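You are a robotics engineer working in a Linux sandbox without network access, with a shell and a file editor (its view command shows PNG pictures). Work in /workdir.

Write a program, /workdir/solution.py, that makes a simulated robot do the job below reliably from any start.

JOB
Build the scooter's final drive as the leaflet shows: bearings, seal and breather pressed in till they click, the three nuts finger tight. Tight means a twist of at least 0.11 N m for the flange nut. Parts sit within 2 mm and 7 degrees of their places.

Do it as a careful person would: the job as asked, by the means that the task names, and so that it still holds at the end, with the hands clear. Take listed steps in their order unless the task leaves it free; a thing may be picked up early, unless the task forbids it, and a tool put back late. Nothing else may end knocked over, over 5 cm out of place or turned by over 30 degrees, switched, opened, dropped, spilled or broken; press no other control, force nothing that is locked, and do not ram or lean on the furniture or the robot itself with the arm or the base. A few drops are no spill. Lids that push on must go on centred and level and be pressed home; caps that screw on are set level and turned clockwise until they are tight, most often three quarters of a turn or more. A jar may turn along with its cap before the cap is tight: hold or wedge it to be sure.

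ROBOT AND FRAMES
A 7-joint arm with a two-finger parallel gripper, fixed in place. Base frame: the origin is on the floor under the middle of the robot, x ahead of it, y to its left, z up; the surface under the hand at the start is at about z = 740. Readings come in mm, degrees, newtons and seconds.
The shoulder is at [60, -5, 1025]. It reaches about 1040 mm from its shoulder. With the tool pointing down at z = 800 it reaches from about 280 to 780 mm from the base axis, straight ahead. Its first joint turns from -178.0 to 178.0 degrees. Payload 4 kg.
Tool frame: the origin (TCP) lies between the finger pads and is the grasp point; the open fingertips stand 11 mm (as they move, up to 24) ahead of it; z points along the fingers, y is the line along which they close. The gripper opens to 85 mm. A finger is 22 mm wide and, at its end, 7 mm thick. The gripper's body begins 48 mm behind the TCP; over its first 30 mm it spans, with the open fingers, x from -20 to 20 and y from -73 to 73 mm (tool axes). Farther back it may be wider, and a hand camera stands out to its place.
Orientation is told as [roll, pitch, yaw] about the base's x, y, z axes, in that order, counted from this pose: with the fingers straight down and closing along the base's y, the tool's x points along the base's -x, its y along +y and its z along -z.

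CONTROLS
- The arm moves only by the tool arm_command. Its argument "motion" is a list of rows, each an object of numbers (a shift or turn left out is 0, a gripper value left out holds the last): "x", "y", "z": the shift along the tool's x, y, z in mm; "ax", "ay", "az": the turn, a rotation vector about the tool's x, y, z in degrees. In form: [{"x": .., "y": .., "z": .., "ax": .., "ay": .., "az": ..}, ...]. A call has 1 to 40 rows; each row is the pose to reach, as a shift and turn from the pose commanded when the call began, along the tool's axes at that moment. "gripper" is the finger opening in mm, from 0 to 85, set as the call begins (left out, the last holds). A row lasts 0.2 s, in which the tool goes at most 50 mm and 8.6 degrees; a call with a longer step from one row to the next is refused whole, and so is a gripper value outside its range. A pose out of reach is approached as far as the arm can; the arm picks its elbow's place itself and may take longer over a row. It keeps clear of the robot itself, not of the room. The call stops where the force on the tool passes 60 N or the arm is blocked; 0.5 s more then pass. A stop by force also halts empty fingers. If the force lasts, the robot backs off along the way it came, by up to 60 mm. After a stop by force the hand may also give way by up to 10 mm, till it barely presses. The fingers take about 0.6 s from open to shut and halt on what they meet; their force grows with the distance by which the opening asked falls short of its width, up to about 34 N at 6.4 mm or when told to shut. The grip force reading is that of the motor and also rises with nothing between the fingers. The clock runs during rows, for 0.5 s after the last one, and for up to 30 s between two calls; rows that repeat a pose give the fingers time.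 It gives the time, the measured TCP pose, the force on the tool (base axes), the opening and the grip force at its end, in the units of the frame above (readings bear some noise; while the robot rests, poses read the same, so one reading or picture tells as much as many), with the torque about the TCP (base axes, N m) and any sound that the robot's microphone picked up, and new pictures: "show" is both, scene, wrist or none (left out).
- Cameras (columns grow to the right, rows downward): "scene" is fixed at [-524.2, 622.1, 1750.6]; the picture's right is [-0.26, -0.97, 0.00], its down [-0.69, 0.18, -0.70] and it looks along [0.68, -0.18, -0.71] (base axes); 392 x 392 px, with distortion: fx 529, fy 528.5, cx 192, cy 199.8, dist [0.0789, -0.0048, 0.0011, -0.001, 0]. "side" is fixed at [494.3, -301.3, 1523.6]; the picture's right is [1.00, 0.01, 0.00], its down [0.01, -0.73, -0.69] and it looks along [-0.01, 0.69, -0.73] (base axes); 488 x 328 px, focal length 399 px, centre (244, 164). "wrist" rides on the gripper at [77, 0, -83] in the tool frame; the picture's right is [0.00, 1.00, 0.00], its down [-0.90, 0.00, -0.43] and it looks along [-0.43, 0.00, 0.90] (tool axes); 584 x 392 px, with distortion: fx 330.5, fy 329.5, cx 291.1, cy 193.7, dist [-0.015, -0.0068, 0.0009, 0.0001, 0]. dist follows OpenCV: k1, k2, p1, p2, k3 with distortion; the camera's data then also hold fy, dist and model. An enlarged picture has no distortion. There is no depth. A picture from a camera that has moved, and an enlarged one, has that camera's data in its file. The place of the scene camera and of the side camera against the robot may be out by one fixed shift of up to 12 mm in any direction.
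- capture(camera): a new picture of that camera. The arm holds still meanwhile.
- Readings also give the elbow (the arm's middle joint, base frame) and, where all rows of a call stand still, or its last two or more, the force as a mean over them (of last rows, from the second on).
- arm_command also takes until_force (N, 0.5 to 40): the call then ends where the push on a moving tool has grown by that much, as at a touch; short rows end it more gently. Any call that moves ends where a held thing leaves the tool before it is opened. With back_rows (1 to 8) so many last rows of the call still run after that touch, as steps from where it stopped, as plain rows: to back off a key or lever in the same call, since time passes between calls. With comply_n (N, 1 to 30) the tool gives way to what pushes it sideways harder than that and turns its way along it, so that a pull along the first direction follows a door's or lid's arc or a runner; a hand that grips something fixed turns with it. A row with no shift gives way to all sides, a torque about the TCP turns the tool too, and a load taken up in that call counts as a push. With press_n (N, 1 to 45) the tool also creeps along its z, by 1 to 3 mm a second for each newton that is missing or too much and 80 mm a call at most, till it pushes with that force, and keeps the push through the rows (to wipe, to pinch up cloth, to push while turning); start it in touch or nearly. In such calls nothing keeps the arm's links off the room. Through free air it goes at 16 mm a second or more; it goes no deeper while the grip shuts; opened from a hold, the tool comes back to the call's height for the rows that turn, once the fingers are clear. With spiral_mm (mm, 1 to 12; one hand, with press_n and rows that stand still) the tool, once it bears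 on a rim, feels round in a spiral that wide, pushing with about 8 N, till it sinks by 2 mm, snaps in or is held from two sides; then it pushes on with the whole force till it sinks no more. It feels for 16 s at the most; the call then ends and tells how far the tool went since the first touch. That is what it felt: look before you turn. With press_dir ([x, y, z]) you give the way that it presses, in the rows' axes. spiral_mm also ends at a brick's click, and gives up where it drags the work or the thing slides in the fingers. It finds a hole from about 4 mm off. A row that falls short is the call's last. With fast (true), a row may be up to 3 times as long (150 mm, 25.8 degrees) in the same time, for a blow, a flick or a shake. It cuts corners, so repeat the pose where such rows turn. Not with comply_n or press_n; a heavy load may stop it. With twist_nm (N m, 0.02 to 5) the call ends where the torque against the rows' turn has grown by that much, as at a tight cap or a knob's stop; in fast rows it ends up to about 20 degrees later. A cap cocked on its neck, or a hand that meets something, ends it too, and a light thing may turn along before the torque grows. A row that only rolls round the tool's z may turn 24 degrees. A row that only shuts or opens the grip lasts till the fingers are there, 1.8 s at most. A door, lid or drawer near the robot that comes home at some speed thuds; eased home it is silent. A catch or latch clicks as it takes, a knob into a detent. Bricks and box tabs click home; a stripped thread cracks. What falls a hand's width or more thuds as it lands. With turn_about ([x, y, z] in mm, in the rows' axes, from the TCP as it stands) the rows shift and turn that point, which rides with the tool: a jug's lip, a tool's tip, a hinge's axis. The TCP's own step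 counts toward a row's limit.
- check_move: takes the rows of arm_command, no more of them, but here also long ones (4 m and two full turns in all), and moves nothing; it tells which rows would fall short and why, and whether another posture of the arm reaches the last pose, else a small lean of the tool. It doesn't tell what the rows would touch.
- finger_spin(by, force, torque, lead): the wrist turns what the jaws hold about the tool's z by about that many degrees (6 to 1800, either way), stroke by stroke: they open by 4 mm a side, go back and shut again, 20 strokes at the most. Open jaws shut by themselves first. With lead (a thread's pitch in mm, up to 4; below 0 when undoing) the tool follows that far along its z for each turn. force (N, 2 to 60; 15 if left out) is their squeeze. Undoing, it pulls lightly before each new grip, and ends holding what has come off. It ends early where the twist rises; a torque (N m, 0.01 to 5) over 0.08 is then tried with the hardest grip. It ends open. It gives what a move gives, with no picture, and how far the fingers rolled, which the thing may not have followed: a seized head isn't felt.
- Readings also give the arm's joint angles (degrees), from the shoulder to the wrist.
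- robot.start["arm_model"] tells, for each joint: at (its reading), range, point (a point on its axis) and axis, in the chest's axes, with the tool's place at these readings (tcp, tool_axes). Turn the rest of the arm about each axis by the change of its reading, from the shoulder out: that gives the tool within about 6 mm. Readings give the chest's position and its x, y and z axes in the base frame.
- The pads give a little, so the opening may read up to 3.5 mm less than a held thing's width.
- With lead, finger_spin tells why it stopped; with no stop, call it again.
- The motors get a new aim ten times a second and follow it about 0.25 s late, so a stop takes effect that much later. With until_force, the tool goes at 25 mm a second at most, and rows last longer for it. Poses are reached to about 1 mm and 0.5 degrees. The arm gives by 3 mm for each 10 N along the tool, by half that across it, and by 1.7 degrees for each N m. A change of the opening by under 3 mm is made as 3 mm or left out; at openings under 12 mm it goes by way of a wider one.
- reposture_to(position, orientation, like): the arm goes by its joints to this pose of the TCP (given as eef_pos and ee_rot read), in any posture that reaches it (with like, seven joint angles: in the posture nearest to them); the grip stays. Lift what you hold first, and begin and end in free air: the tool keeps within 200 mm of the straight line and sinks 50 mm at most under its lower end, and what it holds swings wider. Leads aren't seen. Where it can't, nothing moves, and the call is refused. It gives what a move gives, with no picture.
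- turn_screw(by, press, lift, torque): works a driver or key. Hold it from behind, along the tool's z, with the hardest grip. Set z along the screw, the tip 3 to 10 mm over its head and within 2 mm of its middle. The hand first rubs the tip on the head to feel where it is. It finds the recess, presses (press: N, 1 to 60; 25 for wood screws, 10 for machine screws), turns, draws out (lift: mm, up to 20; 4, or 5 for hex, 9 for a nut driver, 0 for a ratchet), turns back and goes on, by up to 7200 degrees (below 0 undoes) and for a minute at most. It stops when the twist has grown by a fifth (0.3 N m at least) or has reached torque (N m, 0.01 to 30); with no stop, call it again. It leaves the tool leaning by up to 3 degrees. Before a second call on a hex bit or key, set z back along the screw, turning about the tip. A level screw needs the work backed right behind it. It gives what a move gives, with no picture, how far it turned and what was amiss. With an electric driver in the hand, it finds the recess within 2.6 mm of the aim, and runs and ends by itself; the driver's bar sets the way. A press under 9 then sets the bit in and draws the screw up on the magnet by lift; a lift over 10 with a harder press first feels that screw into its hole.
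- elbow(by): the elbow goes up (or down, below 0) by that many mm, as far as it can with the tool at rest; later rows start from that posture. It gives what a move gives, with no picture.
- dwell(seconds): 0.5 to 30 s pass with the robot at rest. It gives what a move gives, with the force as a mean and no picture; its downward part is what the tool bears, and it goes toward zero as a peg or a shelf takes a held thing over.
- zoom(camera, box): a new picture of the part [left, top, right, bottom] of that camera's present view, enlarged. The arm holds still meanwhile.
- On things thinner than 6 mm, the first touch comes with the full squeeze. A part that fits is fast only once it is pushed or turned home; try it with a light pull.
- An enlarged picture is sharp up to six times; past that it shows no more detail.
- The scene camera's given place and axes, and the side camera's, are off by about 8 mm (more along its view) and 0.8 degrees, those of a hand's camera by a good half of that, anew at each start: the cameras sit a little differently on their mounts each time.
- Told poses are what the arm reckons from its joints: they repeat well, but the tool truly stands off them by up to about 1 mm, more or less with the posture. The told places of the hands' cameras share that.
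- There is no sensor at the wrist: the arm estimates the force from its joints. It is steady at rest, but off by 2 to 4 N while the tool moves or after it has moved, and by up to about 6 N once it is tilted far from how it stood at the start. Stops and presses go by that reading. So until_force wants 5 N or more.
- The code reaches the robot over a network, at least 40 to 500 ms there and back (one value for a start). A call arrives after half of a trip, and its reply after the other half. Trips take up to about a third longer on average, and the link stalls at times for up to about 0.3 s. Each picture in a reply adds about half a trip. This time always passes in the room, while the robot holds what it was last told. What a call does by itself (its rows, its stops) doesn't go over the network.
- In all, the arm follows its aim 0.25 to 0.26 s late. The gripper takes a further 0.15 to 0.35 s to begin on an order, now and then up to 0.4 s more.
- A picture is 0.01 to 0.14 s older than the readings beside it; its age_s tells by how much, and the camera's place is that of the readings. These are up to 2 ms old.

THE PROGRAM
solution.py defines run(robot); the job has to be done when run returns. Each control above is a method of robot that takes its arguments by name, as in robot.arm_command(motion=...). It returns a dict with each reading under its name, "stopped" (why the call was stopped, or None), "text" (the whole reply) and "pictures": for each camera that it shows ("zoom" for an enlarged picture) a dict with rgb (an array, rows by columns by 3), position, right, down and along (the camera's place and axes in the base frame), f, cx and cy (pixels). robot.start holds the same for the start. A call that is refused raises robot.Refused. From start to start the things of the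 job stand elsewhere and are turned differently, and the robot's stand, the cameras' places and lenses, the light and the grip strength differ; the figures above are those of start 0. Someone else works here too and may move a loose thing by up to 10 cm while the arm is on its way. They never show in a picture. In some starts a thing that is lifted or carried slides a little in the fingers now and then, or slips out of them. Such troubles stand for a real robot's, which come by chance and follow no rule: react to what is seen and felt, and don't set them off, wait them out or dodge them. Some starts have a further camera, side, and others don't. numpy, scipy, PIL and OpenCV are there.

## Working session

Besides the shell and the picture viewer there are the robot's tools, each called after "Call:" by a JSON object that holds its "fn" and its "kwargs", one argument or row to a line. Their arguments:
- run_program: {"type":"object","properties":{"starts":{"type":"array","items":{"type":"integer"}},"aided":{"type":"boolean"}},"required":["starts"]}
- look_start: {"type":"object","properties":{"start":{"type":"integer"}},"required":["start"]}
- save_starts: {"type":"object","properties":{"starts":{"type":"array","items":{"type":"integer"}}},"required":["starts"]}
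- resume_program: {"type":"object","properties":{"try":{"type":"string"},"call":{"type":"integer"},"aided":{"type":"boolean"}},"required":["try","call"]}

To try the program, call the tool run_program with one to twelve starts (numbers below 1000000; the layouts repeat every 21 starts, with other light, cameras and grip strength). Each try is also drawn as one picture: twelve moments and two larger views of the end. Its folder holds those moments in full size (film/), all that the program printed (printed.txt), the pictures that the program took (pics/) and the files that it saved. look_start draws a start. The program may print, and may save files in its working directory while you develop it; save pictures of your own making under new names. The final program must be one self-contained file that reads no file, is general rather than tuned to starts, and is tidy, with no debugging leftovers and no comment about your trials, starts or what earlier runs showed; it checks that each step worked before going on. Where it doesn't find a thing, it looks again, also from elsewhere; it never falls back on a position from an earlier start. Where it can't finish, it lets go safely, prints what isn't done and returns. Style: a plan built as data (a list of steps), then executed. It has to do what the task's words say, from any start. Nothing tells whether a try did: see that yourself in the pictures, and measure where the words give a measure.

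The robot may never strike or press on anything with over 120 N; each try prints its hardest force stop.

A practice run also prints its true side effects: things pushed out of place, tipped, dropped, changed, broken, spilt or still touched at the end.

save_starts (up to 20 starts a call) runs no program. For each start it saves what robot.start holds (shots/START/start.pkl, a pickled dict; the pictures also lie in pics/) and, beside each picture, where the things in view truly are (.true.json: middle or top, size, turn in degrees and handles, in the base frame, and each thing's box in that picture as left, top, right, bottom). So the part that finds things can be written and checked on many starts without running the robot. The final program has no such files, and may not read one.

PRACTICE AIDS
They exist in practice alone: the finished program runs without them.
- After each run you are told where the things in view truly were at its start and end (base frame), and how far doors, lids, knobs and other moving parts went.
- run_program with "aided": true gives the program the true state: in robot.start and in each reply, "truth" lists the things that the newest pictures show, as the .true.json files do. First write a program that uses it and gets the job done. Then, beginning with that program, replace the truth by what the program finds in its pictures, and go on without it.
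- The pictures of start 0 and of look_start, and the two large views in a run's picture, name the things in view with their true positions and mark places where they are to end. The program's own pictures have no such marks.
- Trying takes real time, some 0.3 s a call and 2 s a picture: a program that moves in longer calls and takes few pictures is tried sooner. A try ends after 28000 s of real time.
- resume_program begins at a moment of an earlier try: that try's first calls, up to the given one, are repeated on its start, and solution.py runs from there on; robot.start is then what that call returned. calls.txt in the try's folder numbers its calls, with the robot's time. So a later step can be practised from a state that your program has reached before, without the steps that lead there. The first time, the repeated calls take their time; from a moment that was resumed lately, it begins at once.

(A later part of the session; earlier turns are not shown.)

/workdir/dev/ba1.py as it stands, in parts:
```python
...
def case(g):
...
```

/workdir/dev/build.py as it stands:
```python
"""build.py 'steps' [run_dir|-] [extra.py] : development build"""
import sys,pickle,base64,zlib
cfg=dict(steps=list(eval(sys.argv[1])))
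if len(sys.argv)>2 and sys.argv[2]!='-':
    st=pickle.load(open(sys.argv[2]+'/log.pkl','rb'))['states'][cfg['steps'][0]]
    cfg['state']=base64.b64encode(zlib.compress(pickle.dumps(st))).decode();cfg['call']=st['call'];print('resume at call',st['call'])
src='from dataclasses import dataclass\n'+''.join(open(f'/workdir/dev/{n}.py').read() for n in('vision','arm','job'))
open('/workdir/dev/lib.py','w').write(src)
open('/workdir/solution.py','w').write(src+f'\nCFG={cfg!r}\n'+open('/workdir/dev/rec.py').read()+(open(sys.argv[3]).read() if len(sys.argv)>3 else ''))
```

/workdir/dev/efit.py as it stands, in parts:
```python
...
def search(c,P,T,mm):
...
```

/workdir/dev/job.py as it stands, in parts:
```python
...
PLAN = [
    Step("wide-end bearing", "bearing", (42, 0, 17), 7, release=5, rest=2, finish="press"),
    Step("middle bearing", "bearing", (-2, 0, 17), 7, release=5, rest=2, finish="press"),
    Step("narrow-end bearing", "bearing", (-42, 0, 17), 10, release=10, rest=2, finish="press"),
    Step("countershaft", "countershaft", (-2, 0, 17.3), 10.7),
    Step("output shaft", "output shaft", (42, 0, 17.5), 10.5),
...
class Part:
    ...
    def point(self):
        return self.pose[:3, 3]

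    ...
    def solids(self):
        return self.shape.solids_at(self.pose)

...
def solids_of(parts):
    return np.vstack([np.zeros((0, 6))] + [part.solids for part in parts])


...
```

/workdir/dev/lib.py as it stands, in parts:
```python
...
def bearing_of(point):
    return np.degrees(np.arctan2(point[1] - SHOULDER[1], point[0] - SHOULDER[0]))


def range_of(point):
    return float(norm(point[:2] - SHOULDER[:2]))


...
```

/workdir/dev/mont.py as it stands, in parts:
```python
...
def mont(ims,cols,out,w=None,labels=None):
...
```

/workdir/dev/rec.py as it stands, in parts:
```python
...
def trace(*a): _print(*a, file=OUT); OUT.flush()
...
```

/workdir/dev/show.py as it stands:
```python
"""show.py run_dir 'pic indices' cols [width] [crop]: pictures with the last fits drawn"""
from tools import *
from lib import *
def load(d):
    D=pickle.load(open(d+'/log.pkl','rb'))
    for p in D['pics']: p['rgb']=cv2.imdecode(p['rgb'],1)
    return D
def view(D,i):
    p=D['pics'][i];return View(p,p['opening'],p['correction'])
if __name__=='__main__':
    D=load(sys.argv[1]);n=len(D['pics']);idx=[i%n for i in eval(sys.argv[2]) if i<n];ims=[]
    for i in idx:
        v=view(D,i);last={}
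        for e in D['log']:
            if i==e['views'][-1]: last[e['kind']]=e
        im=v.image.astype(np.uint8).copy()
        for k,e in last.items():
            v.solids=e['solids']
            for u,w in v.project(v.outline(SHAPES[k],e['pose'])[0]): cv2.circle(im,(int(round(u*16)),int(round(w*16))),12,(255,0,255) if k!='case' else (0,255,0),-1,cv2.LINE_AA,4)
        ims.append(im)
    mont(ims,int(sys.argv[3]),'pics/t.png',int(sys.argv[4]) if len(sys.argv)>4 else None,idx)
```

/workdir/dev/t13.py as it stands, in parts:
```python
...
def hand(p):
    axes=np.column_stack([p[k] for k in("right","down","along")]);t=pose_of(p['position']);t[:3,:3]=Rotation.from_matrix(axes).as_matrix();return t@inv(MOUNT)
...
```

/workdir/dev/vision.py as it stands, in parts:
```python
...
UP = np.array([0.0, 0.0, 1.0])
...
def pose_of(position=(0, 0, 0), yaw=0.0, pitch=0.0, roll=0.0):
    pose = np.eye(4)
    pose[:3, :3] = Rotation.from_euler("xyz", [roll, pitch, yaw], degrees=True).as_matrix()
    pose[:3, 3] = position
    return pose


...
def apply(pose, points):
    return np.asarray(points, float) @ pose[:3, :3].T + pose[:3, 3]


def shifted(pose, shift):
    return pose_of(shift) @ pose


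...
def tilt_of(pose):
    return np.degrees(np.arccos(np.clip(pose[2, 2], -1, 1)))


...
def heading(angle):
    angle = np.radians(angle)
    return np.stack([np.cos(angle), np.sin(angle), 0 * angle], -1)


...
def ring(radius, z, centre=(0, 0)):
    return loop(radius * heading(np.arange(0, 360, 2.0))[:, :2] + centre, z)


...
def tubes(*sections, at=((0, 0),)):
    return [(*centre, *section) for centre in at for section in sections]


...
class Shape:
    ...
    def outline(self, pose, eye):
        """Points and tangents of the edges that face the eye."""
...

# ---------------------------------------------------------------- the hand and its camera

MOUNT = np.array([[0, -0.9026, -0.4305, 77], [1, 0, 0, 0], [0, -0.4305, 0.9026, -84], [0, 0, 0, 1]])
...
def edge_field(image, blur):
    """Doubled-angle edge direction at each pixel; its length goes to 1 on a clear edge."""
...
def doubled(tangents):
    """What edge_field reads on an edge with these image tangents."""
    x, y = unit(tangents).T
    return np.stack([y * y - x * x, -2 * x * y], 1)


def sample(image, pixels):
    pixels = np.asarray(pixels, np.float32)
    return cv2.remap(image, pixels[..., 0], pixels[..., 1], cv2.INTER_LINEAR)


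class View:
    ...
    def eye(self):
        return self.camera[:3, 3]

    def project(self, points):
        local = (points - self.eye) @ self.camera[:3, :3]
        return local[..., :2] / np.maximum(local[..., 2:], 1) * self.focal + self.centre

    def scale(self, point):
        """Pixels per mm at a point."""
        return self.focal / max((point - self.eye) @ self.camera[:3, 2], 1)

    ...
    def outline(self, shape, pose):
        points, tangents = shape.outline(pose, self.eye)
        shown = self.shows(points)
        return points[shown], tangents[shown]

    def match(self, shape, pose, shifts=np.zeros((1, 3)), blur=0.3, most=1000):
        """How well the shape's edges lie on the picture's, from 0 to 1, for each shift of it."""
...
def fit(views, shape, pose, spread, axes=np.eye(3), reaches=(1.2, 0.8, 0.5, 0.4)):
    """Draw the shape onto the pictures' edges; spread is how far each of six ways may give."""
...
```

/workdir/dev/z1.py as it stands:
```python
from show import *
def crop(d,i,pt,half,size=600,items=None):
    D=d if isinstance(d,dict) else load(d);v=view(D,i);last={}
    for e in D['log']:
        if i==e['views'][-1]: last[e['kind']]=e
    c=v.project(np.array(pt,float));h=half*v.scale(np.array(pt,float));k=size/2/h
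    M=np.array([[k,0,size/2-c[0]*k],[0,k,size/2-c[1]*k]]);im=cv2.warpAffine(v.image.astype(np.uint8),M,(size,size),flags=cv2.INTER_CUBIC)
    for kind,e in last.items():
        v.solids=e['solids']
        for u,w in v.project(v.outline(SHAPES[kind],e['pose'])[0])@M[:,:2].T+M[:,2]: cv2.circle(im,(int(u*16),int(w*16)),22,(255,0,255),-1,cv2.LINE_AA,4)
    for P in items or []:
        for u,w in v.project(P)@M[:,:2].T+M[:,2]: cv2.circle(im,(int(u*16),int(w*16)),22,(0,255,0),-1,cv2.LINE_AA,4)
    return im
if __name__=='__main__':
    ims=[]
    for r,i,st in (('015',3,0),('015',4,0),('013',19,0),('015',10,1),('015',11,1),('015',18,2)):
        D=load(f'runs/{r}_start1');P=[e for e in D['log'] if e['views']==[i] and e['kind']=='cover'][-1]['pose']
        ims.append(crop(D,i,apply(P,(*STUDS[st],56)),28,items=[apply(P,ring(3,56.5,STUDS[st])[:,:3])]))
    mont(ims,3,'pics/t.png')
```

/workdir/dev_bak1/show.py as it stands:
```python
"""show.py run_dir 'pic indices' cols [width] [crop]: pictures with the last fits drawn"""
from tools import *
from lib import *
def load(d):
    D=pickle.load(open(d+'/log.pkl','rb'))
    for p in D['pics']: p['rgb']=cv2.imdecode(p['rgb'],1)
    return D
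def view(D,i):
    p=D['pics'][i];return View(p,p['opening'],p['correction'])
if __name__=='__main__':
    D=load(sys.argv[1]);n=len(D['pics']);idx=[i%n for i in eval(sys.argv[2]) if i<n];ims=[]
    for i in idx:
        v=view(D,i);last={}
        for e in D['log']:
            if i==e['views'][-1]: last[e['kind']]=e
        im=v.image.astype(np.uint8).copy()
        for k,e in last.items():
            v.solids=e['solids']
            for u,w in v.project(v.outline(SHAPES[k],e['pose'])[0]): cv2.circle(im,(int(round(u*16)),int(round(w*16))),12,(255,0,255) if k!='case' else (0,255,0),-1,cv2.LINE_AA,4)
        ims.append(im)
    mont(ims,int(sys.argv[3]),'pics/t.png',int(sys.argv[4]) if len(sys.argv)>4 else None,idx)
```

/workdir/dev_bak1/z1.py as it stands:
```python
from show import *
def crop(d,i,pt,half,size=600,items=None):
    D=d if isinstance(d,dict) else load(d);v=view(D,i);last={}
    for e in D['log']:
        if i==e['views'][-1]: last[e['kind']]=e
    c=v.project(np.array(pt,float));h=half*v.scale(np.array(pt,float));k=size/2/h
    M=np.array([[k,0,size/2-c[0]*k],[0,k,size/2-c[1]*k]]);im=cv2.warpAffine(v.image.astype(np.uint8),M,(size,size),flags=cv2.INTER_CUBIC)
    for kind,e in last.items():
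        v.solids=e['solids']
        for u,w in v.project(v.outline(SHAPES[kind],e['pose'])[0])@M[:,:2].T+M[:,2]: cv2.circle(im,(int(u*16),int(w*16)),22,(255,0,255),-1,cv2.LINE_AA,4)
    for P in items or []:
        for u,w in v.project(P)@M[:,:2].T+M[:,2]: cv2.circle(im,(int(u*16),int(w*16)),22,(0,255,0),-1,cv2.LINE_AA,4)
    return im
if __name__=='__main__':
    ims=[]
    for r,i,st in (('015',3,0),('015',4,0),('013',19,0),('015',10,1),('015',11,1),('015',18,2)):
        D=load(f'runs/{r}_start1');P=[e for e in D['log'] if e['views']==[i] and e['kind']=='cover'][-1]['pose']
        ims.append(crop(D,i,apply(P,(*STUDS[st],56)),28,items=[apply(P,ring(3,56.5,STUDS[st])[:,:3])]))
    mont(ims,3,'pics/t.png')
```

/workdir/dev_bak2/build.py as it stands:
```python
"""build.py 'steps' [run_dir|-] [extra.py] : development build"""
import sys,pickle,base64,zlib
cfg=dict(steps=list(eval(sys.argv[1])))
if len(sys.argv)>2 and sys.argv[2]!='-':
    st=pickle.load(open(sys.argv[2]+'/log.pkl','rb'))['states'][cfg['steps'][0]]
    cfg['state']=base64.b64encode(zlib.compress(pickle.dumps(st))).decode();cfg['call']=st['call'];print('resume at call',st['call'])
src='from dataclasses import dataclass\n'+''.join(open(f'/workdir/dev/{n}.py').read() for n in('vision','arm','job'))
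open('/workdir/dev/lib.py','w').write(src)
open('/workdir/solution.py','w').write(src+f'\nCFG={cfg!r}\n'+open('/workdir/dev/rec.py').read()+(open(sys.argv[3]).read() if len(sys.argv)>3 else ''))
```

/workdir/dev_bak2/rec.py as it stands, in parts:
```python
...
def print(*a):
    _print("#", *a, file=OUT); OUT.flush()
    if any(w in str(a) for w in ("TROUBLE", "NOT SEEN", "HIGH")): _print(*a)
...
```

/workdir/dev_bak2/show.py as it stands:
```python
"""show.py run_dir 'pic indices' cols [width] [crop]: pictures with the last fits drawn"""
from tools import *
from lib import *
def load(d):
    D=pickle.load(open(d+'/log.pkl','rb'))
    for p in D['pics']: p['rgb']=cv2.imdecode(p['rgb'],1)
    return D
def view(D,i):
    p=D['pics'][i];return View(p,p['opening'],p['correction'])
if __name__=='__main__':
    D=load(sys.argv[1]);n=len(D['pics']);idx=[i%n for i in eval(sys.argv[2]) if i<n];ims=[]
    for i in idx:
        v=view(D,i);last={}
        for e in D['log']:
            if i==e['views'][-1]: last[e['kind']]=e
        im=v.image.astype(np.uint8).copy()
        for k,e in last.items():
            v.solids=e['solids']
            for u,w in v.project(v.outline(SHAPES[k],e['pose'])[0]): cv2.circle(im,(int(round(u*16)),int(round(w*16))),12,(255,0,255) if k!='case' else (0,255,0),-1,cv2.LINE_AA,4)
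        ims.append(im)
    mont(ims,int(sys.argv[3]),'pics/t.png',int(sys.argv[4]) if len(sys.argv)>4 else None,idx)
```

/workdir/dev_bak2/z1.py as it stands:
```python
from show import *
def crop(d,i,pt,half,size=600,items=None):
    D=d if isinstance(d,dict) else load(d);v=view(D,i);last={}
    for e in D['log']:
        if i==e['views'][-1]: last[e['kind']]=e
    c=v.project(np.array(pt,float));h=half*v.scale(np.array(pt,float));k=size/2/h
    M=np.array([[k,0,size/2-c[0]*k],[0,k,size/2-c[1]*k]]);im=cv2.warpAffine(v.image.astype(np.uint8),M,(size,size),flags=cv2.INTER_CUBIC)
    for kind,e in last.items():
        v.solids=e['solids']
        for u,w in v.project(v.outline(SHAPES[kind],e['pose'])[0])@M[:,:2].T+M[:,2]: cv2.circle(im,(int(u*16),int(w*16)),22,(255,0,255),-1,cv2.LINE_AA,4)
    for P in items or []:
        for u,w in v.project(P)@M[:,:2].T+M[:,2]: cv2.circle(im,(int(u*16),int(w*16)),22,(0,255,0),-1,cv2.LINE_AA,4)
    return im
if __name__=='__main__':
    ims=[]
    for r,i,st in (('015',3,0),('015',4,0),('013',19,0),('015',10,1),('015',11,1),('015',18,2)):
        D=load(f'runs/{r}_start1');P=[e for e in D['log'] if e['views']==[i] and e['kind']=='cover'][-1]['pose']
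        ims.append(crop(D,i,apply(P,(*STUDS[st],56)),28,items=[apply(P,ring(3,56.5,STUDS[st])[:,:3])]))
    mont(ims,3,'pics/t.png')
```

View /workdir/pics/t.png

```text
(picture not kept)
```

```bash
cd /workdir
python3 dev/lint.py dev/lib.py; grep -n "def " dev/job.py | tr -s ' ' | cut -d'(' -f1 | tr '\n' ' '; python3 - <<'EOF'
import pickle,glob
s=pickle.load(open(sorted(glob.glob('/workdir/shots/*/start.pkl'))[0],'rb'))
m=s['arm_model']
for j in m['joints'] if 'joints' in m else m.items(): print(j)
print({k:v for k,v in m.items() if k!='joints'})
EOF
```

```text
undefined set()
unused ['run', 'tilt_of']
long lines [] lines 1431
81: def __init__ 85: def point 89: def middle 93: def size 97: def solids 100: def seen_in 105:def solids_of 109:def grasp_pose 116:def bearing_of_mats 130:def strain 139: def __init__ 149: def floor 152: def assembly 155: def obstacles 160: def look 165: def on_case 170: def aloft 174: def travel 193: def station 197: def view_from 207: def hover_over 218: def find_case 233: def calibrate 246: def find_leaflet 254: def take_stock 266: def survey 273: def get_ready 284: def search_near 293: def seek 299: def check_case 309: def find_case_again 318: def locate 330: def settle_floor 339: def goal_yaws 351: def best_turn 362: def plan_placing 366: def plan_grasp 390: def choose 400: def pick 431: def let_go 439: def put_back 449: def check_hold 458: def sight_stud 466: def aim 479: def place_of 483: def hand_at 486: def height_of 489: def lower 495: def mesh 503: def place 526: def measure 537: def gauge 558: def push_down 572: def take_up_again 577: def leave 582: def settle 588: def press 597: def take_hold_of_nut 607: def run_down 618: def tighten 626: def screw 643: def get_clear 651: def do 673: def withdraw 685:def run ('at', [2.11, 15.96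, -33.03, 85.48, 8.72, 81.14, 144.53])
('range', [[-175.0, 175.0], [-126.0, 126.0], [-175.0, 175.0], [2.0, 145.0], [-175.0, 175.0], [-117.0, 117.0], [-175.0, 175.0]])
('point', [[60.0, 0.0, -128.4], [60.2, -5.4, 0.0], [118.2, -9.6, 202.3], [172.5, -2.3, 405.5], [336.7, 122.5, 374.3], [421.9, 183.3, 358.0], [421.7, 183.5, 190.6]])
('axis', [[0.0, 0.0, 1.0], [-0.0368, 0.9993, 0.0], [-0.2748, -0.0101, -0.9614], [-0.5546, 0.8185, 0.1499], [-0.8047, -0.5734, 0.154], [-0.5803, 0.8144, 0.0], [0.0, 0.0, 1.0]])
('slides', [False, False, False, False, False, False, False])
('tcp', [421.7, 183.5, 48.5])
('tool_axes', [[-1.0, 0.0, 0.0], [0.0, 1.0, 0.0], [0.0, 0.0, -1.0]])
{'at': [2.11, 15.96, -33.03, 85.48, 8.72, 81.14, 144.53], 'range': [[-175.0, 175.0], [-126.0, 126.0], [-175.0, 175.0], [2.0, 145.0], [-175.0, 175.0], [-117.0, 117.0], [-175.0, 175.0]], 'point': [[60.0, 0.0, -128.4], [60.2, -5.4, 0.0], [118.2, -9.6, 202.3], [172.5, -2.3, 405.5], [336.7, 122.5, 374.3], [421.9, 183.3, 358.0], [421.7, 183.5, 190.6]], 'axis': [[0.0, 0.0, 1.0], [-0.0368, 0.9993, 0.0], [-0.2748, -0.0101, -0.9614], [-0.5546, 0.8185, 0.1499], [-0.8047, -0.5734, 0.154], [-0.5803, 0.8144, 0.0], [0.0, 0.0, 1.0]], 'slides': [False, False, False, False, False, False, False], 'tcp': [421.7, 183.5, 48.5], 'tool_axes': [[-1.0, 0.0, 0.0], [0.0, 1.0, 0.0], [0.0, 0.0, -1.0]]}
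```

```bash
cd /workdir; grep -n "slipped\|found\|zoom" runs/017_start31/trace.txt | grep -A4 "seal: TROUBLE the part" | cut -c1-80; cat > dev/x1.py <<'EOF'
from z1 import *
D=load('runs/017_start31');n=len(D['pics']);print(n);ims=[]
i=n-32
for k in (i,i+1): ims.append(view(D,k).image.astype(np.uint8))
D=load('runs/019_start35')
for k in (56,57): ims.append(crop(D,k,(393,314,760),42,391))
mont([cv2.resize(x,(584,391)) if x.shape[1]>400 else np.pad(x,((0,0),(0,193),(0,0))) for x in ims],2,'pics/t.png')
EOF
python3 dev/x1.py
```

```text
787:# seal: TROUBLE the part slipped out of the fingers
790:395 zoom pic 141
792:397 zoom pic 142
793:   found []
795:399 zoom pic 143
173
```

View /workdir/pics/t.png

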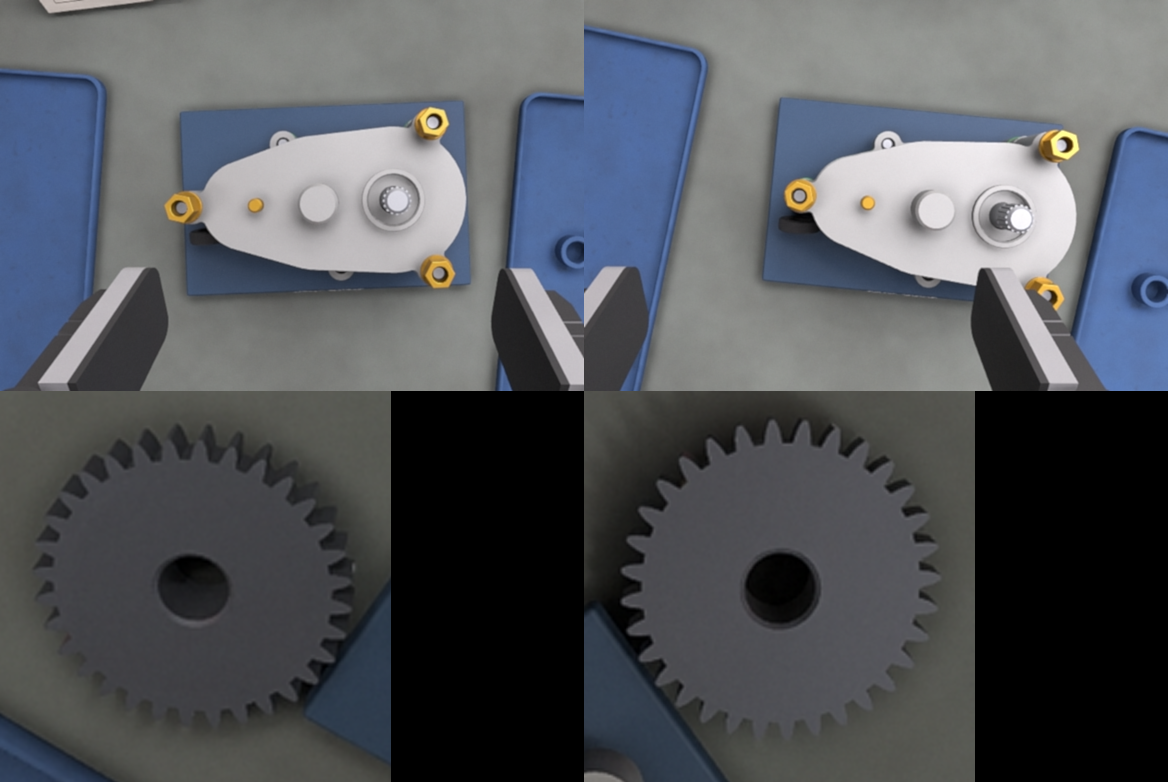

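```bash
cd /workdir; python3 - <<'EOF'
s=open('dev/vision.py').read()
def sub(old,new,count=1):
    global s
    assert s.count(old)>=1,old
    s=s.replace(old,new,count)
sub('''# ---------------------------------------------------------------- the hand and its camera
''','''
class Lathed(Shape):
    """A part as it shows from any side: rings (radius, z) on a stack of tubes, teeth and flats smoothed over."""

    def __init__(self, rings, *sections, two_faced=False):
        height = max(z for _, z in rings) if not two_faced else sections[0][2] + sections[0][3]
        rings = list(rings) + [(radius, height - z) for radius, z in rings if two_faced]
        edges = [ring(radius, z) for radius, z in rings]
        super().__init__(edges, [], None, edges[0], barrels=tubes(*sections))
        self.two_faced, self.middle = two_faced, height / 2 * UP
        self.size = max(self.radius, height / 2)
        self.core = np.vstack([ring((inner + outer) / 2, (foot + top) / 2)[:, :3]
                               for inner, outer, foot, top in sections])


def blank(count, hub):
    return Lathed([(count, 0), (count, 10), (count - 6.15, 10), (11.4, hub), (8.2, hub), (8.2, 0)],
                  (count - 6.15, count, 0, 10), (8.2, count - 6.15, 0, 7), (8.2, 11.4, 7, hub))


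TUMBLED = {
    "bearing": Lathed([(17.45, 0.6), (14.6, 0.3), (10.3, 0.3), (7.7, 0.6)], (7.7, 17.45, 0.6, 10.4), two_faced=True),
    "seal": Lathed([(14, 0.5), (7.9, 0.5)], (7.9, 14, 0.5, 7.5), two_faced=True),
    "collar": Lathed([(10.95, 0.4), (7.9, 0.4)], (7.9, 10.95, 0.4, 8.6), two_faced=True),
    "washer": Lathed([(13.9, 0), (7.7, 0)], (7.7, 13.9, 0, 2), two_faced=True),
    "dowel": Lathed([(4, 0.6)], (0, 4, 0.6, 21.4), two_faced=True),
    "large gear": blank(32, 20),
    "small gear": blank(28, 16),
    "nut": Lathed([(9, 0), (9, 1.5), (7.5, 12), (4.4, 12), (4.4, 0)], (4.4, 9, 0, 1.5), (4.4, 7.5, 1.5, 12)),
    "breather": Lathed([(7.5, 0), (4, 0), (7.5, 13), (5.5, 15)], (0, 7.5, 0, 13)),
    "input shaft": Lathed([(7.35, 0), (9.25, 10), (12, 22), (12, 35), (7.35, 48), (5.35, 50)],
                          (0, 7.35, 0, 10), (0, 9.25, 10, 22), (0, 12, 22, 35), (0, 7.35, 35, 48)),
    "countershaft": Lathed([(7.35, 0), (12, 12), (12, 24.5), (7.35, 48.5), (5.35, 50.5)],
                           (0, 7.35, 0, 12), (0, 12, 12, 24.5), (0, 7.35, 24.5, 48.5)),
    "output shaft": Lathed([(7.35, 0), (9.5, 10.5), (9.5, 13), (7.35, 78.5), (5.35, 80.5)],
                           (0, 7.35, 0, 10.5), (0, 9.5, 10.5, 13), (0, 7.35, 13, 78.5)),
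}

# ---------------------------------------------------------------- the hand and its camera
''')
s+='''

def attitudes(shape, step=18):
    """Poses about the shape's middle that point its axis evenly in all directions."""
    return [pose_of(yaw=yaw, pitch=tilt) @ pose_of(-shape.middle)
            for tilt in range(0, 91 if shape.two_faced else 181, step)
            for yaw in np.linspace(0, 360, max(1, round(360 / step * np.sin(np.radians(tilt)))), endpoint=False)]


def vote(views, shape, centre, half):
    """For a grid of places in the box centre +- half: how well the shape fits there at best, and how turned."""
    pitch, turns = shape.size / 9, attitudes(shape)
    grid = np.stack(np.meshgrid(*(np.arange(-side, side + pitch, pitch) for side in half * (1, 1, 0.7))), -1)
    places = centre + grid.reshape(-1, grid.shape[2], 3) / (1, 1, 0.7)
    scenes = []
    for view in views:
        shrink = 1 / (pitch * view.scale(centre))
        pixels = view.project(places) * shrink
        corner = pixels.min((0, 1)) - 14
        image = cv2.warpAffine(cv2.GaussianBlur(view.image, (0, 0), 0.4 / shrink),
                               np.column_stack([shrink * np.eye(2), -corner]),
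                               tuple(int(side) for side in pixels.max((0, 1)) - corner + 14),
                               borderMode=cv2.BORDER_REPLICATE)
        scenes.append((view, shrink, cv2.split(edge_field(image, 0.7)), (pixels - corner).astype(np.float32)))
    best, which = np.zeros(places.shape[:2], np.float32), np.zeros(places.shape[:2], int)
    for index, turn in enumerate(turns):
        score, count = 0, 0
        for view, shrink, field, pixels in scenes:
            points, tangents = shape.outline(shifted(turn, centre), view.eye)
            spots = view.project(points)
            across = view.project(points + 0.1 * tangents) - spots
            weights = norm(across, axis=1, keepdims=True) * shrink
            cells = np.clip(np.round((spots - view.project(centre)) * shrink), -13, 13).astype(int) + 13
            kernel = np.zeros((27, 27, 2), np.float32)
            np.add.at(kernel, (cells[:, 1], cells[:, 0]), doubled(across) * weights)
            score = score + sample(sum(cv2.filter2D(field[k], -1, kernel[..., k]) for k in (0, 1)), pixels)
            count += weights.sum()
        which[score > best * count] = index
        best = np.maximum(best, score / count)
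    order = np.argsort(-best, axis=None)[:3000]
    return [(best.flat[k], places.reshape(-1, 3)[k], turns[which.flat[k]]) for k in order]


def evidence(views, shape, pose):
    """The match in all pictures together; hidden edges count a little against it."""
    counts = np.array([(len(view.outline(shape, pose)[0]), len(shape.outline(pose, view.eye)[0])) for view in views])
    matches = [view.match(shape, pose, blur=max(0.4, shape.radius / 20))[0] for view in views]
    return counts[:, 0] @ matches / (counts.sum(0) @ (0.8, 0.2))


def find_tumbled(views, shape, point, floor, solids):
    """The pose of a part that lies near the point, any way up, on the floor or on the solids; or None."""
    def has_room(pose, slack):
        core = apply(pose, shape.core)[:, None]
        off = norm(core[..., :2] - solids[:, :2], axis=2)
        within = ((off > solids[:, 2]) & (off < solids[:, 3])
                  & (core[..., 2] > solids[:, 4]) & (core[..., 2] < solids[:, 5]))
        return within.any(1).mean() < 0.25 and apply(pose, shape.skin)[:, 2].min() > floor - slack

    guesses = []
    for x in point[0] + np.array([-80, 0, 80]):
        for y in point[1] + np.array([-80, 0, 80]):
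            near = norm(solids[:, :2] - (x, y), axis=1) < 60 + solids[:, 3]
            highest = min(solids[near, 5].max(initial=floor), floor + 75) + shape.size
            for z in np.arange(floor + 22, highest + 22, 44):
                kept = []
                for score, place, turn in vote(views, shape, np.array([x, y, z]), np.array([40, 40, 22])):
                    if all(norm(place - other) > 0.4 * shape.size for other in kept) and len(kept) < 10:
                        kept.append(place)
                        guesses.append((score, shifted(turn, place)))
    guesses = [pose for _, pose in sorted(guesses, key=lambda guess: -guess[0]) if has_room(pose, 0.4 * shape.size)]
    poses = [fit(views, shape, pose, (4, 4, 4, 12, 12, 12), reaches=shape.size * np.array([0.2, 0.15, 0.1, 0.07, 0.05]))
             for pose in guesses[:16]]
    ranked = sorted(((evidence(views, shape, pose), pose) for pose in poses if has_room(pose, 3)),
                    key=lambda entry: -entry[0])
    return ranked
'''
open('dev/vision.py','w').write(s)
EOF
python3 dev/build.py "range(0,19)"; cat > dev/t19.py <<'EOF'
"""offline test of the tumbled search: t19.py run step last_pic count"""
from z1 import *
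import time
def case_of(d,k,idx,show=True):
    D=load(d) if isinstance(d,str) else d;st=D['states'][k];case=st['d']['case'];kind=PLAN[k].kind
    V=[view(D,i) for i in idx]
    known=[Part('case',case)]+[Part(a,case@b) for a,b in st['built'].values()]
    loose=[Part(a,b) for a,b in st['loose']];mine=[p for p in loose if p.kind==kind]
    loose.remove(max(mine,key=lambda p:range_of(p.point)));sol=solids_of(known+loose)
    for v in V:v.solids=sol
    pt=(V[0].hand[:3,3]+V[1].hand[:3,3])/2;pt=pt+25*heading(bearing_of(pt));t=time.time()
    R=find_tumbled(V,TUMBLED[kind],pt,case[2,3],sol);sh=TUMBLED[kind]
    print(kind,'%.0fs'%(time.time()-t),[(round(float(q),2),apply(P,sh.middle).round().astype(int).tolist(),round(tilt_of(P))) for q,P in R[:5]])
    D2=dict(D,log=[])
    return [crop(D2,i,apply(R[0][1],sh.middle),sh.size*1.8,250,[v.outline(sh,R[0][1])[0]]) for i,v in zip(idx,V)]
if __name__=='__main__':
    ims=case_of('runs/019_start35',5,range(53,58))
    import re
    for s,k in ((34,17),(36,1),(34,6)):
        t=open(f'runs/019_start{s}/trace.txt').read();t=t[t.index(f'=== step {k} '):];n=int(re.search(r'# seek (\d+)',t)[1])
        ims+=case_of(f'runs/019_start{s}',k,range(n-5,n))
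    ims+=case_of('runs/017_start31',17,[141,142])
    mont(ims,5,'pics/t.png')
EOF
python3 dev/t19.py
```

```text
large gear 33s [(0.33, [392, 315, 765], 173), (0.32, [321, 414, 772], 90), (0.31, [392, 313, 757], 176), (0.29, [332, 404, 778], 90), (0.29, [339, 398, 772], 90)]
seal 18s [(0.88, [246, 517, 749], 3), (0.88, [246, 517, 749], 2), (0.88, [246, 517, 749], 2), (0.63, [248, 517, 759], 22), (0.62, [248, 517, 746], 7)]
bearing 16s [(0.97, [681, 231, 750], 0), (0.89, [681, 231, 759], 2), (0.77, [681, 231, 765], 4), (0.76, [684, 153, 751], 8), (0.75, [686, 228, 752], 37)]
collar 19s [(0.41, [697, 273, 761], 94), (0.39, [706, 268, 753], 88), (0.39, [726, 249, 753], 88), (0.38, [702, 271, 754], 88), (0.37, [721, 249, 756], 75)]
seal 15s [(0.7, [369, 370, 839], 77), (0.67, [368, 374, 850], 77), (0.62, [363, 374, 836], 77), (0.62, [367, 378, 865], 77), (0.6, [365, 382, 873], 77)]
```

View /workdir/pics/t.png

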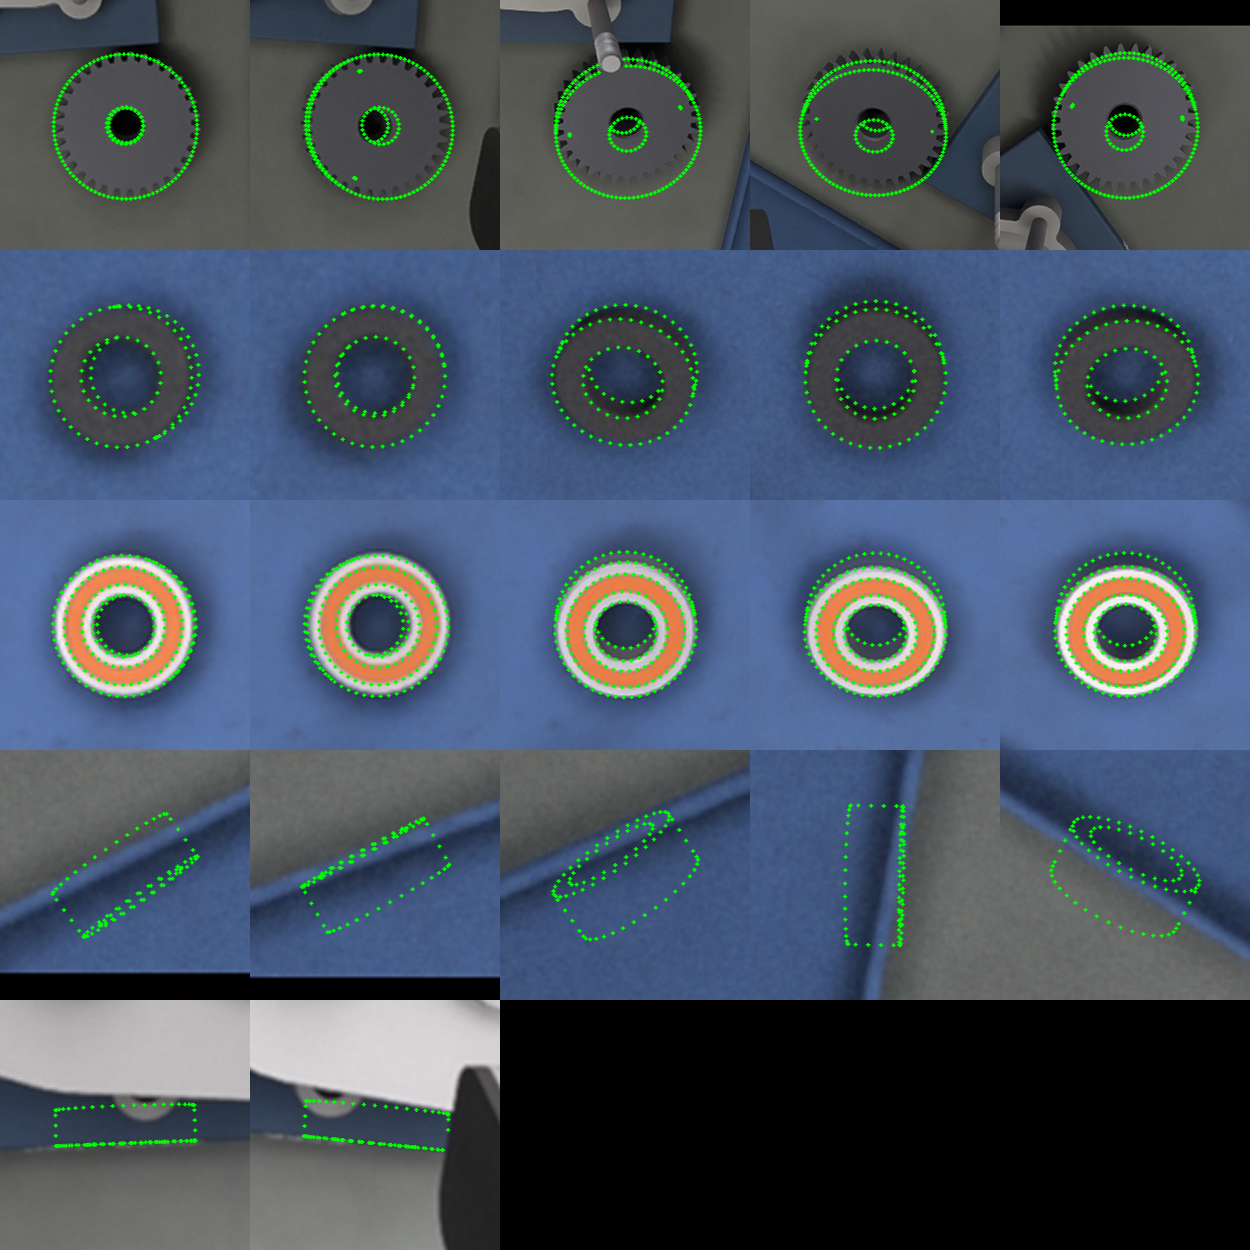

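```bash
cd /workdir && ls && wc -l dev/*.py && cat dev/build.py && cat dev/rec.py
```

```text
dev
dev_bak1
dev_bak2
pics
runs
shots
solution.py
start0
   156 dev/arm.py
    24 dev/ba0.py
    23 dev/ba1.py
    24 dev/ba2.py
    18 dev/ba3.py
    57 dev/base.py
     9 dev/build.py
    19 dev/dist.py
    89 dev/efit.py
    15 dev/ev.py
    32 dev/exp1.py
    50 dev/exp2.py
    39 dev/exp3.py
    11 dev/gal.py
    27 dev/geo.py
   694 dev/job.py
  1545 dev/lib.py
    11 dev/lint.py
    51 dev/m2.py
    15 dev/mont.py
     2 dev/noscrew.py
    76 dev/rec.py
    21 dev/show.py
    30 dev/side.py
    12 dev/t1.py
    13 dev/t10.py
    23 dev/t11.py
    35 dev/t12.py
    29 dev/t13.py
    27 dev/t14.py
     8 dev/t15.py
    15 dev/t16.py
    37 dev/t17.py
    15 dev/t18.py
    23 dev/t19.py
    23 dev/t2.py
     8 dev/t3.py
    25 dev/t4.py
    11 dev/t5.py
    11 dev/t6.py
    27 dev/t7.py
    16 dev/t8.py
    25 dev/t9.py
    18 dev/tools.py
   694 dev/vision.py
     7 dev/x1.py
    19 dev/x2.py
    19 dev/z1.py
  4178 total
"""build.py 'steps' [run_dir|-] [extra.py] : development build"""
import sys,pickle,base64,zlib
cfg=dict(steps=list(eval(sys.argv[1])))
if len(sys.argv)>2 and sys.argv[2]!='-':
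    st=pickle.load(open(sys.argv[2]+'/log.pkl','rb'))['states'][cfg['steps'][0]]
    cfg['state']=base64.b64encode(zlib.compress(pickle.dumps(st))).decode();cfg['call']=st['call'];print('resume at call',st['call'])
src='from dataclasses import dataclass\n'+''.join(open(f'/workdir/dev/{n}.py').read() for n in('vision','arm','job'))
open('/workdir/dev/lib.py','w').write(src)
open('/workdir/solution.py','w').write(src+f'\nCFG={cfg!r}\n'+open('/workdir/dev/rec.py').read()+(open(sys.argv[3]).read() if len(sys.argv)>3 else ''))


# ======== development recorder
import time; T0 = time.time()
import pickle, base64, zlib, traceback
np.set_printoptions(precision=2, suppress=True, linewidth=170)
LOG = []; PICS = []; OUT = open("trace.txt", "w"); NCALL = [CFG.get("call", 0)]
_print = print
def trace(*a): _print(*a, file=OUT); OUT.flush()
class Spy:
    def __init__(s, r): s.r = r; s.start = r.start; s.Refused = r.Refused
    def __getattr__(s, n):
        def f(**kw):
            r = getattr(s.r, n)(**kw); NCALL[0] += 1
            o = {k: (np.round(v, 2).tolist() if k != "show" and k != "camera" else v) for k, v in kw.items() if k not in ("motion", "press_dir")}
            if n == "zoom":
                s.truth = r.get("truth"); trace(NCALL[0], "zoom pic", len(PICS))
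            elif "eef_pos" in r:
                extra = [l for l in r["text"].split("\n") if l.split(":")[0] not in ("time_s", "eef_pos", "ee_rot", "contact_force", "torque", "opening", "gripper_force", "joint angles", "elbow", "chest position", "chest axes", "mean force", "stops so far", "joints allow a turn about the tool's z of")]
                trace(NCALL[0], "%ds" % (time.time() - T0), n[:3], len(kw.get("motion", [])), o, "t", r["time_s"], r["eef_pos"], r["ee_rot"], "F", r["contact_force"], "w", r["opening"], r["gripper_force"], "e", int(r["elbow"][2]), r["torque"][2] if n[:3] == "fin" else "", "|".join(extra).replace("the force on the tool changed by as much as was asked; the commanded pose now lies on the row's line, as far along as the tool got", "FORCE"))
            return r
        return f
_vinit = View.__init__
def vinit(s, picture, opening, correction):
    _vinit(s, picture, opening, correction); s.idx = len(PICS)
    PICS.append(dict(picture, rgb=cv2.imencode(".webp", np.asarray(picture["rgb"]), [cv2.IMWRITE_WEBP_QUALITY, 101])[1], opening=opening, correction=correction, truth=getattr(SPY[0], "__dict__", {}).get("truth")))
View.__init__ = vinit
_fit = fit
def fit(views, shape, pose, *a, **k):
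    out = _fit(views, shape, pose, *a, **k)
    kind = [n for n, x in SHAPES.items() if x is shape][0]
    if not QUIET[0]:
        LOG.append(dict(views=[v.idx for v in views], kind=kind, start=pose, pose=out, solids=views[-1].solids))
        trace("   fit", kind, [v.idx for v in views], out[:3, 3], "d", out[:3, 3] - pose[:3, 3], "yaw %.1f tilt %.1f" % (yaw_of(out), tilt_of(out)), "q %.2f" % views[-1].match(shape, out)[0])
    return out
QUIET = [False]; SPY = [None]
KIND = {'gear case on its stand':'case','dark countershaft':'countershaft','long output shaft':'output shaft','golden input shaft':'input shaft','large final gear':'large gear','smaller counter gear':'small gear','bronze collar':'collar','countershaft washer':'washer','case dowel':'dowel','green case gasket':'gasket','gear case cover':'cover','ball bearing':'bearing','flange nut':'nut','oil seal':'seal','red breather cap':'breather'}
def state(job):
    d = {k: v for k, v in job.__dict__.items() if k not in ("robot", "arm", "loose", "built", "held", "placed")}
    return dict(d=d, loose=[(p.kind, p.pose) for p in job.loose], built={k: (p.kind, p.pose) for k, p in job.built.items()}, cor=job.arm.correction, call=NCALL[0])
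def hook(cls, name, quiet=False, tell=None):
    old = getattr(cls, name)
    def new(s, *a, **k):
        q = QUIET[0]; QUIET[0] = q or quiet; t = time.process_time()
        try: out = old(s, *a, **k)
        finally: QUIET[0] = q
        if tell: trace("#", name, tell(s, a, out), "cpu %.0f" % (time.process_time() - t) if quiet else "")
        return out
    setattr(cls, name, new)
hook(Job, "take_stock", True, lambda s, a, o: [(p.kind, np.round(p.point).tolist()) for p in s.loose if p.kind == NOW[0].kind])
hook(Job, "lower", tell=lambda s, a, o: round(o, 1))
hook(Job, "gauge", tell=lambda s, a, o: (round(o, 1), s.arm.clicked))
hook(Job, "sight_stud", tell=lambda s, a, o: s.offset)
hook(Job, "seek", tell=lambda s, a, o: len(PICS))
NOW = [PLAN[0]]; S = {}; FULL = list(PLAN)
def tinit(s, text):
    Exception.__init__(s, text); trace("# TROUBLE", text); _print(FULL.index(NOW[0]), text[:60])
Trouble.__init__ = tinit
_ready, _do, _run = Job.get_ready, Job.do, run
def ready(job):
    if "state" in CFG:
        st = pickle.loads(zlib.decompress(base64.b64decode(CFG["state"]))); job.__dict__.update(st["d"]); job.arm.correction = st["cor"]
        job.loose = [Part(*p) for p in st["loose"]]; job.built = {k: Part(*p) for k, p in st["built"].items()}
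    else:
        QUIET[0] = True; _ready(job); QUIET[0] = False
        trace("stock", len(job.loose), job.leaflet is not None, job.arm.correction[:3, 3], job.case[:3, 3])
def do(job, step):
    k = FULL.index(step)
    if k in CFG["steps"]:
        NOW[0] = step; S[k] = state(job); trace("=== step", k, step.name, "from call", NCALL[0]); _do(job, step); S[k + 1] = state(job)
Job.get_ready, Job.do = ready, do
def run(robot):
    robot = SPY[0] = Spy(robot)
    try: _run(robot)
    except Exception as e: trace(traceback.format_exc()); _print("CRASH", repr(e)[:150])
    finally: pickle.dump(dict(log=LOG, pics=PICS, states=S), open("log.pkl", "wb"))
```

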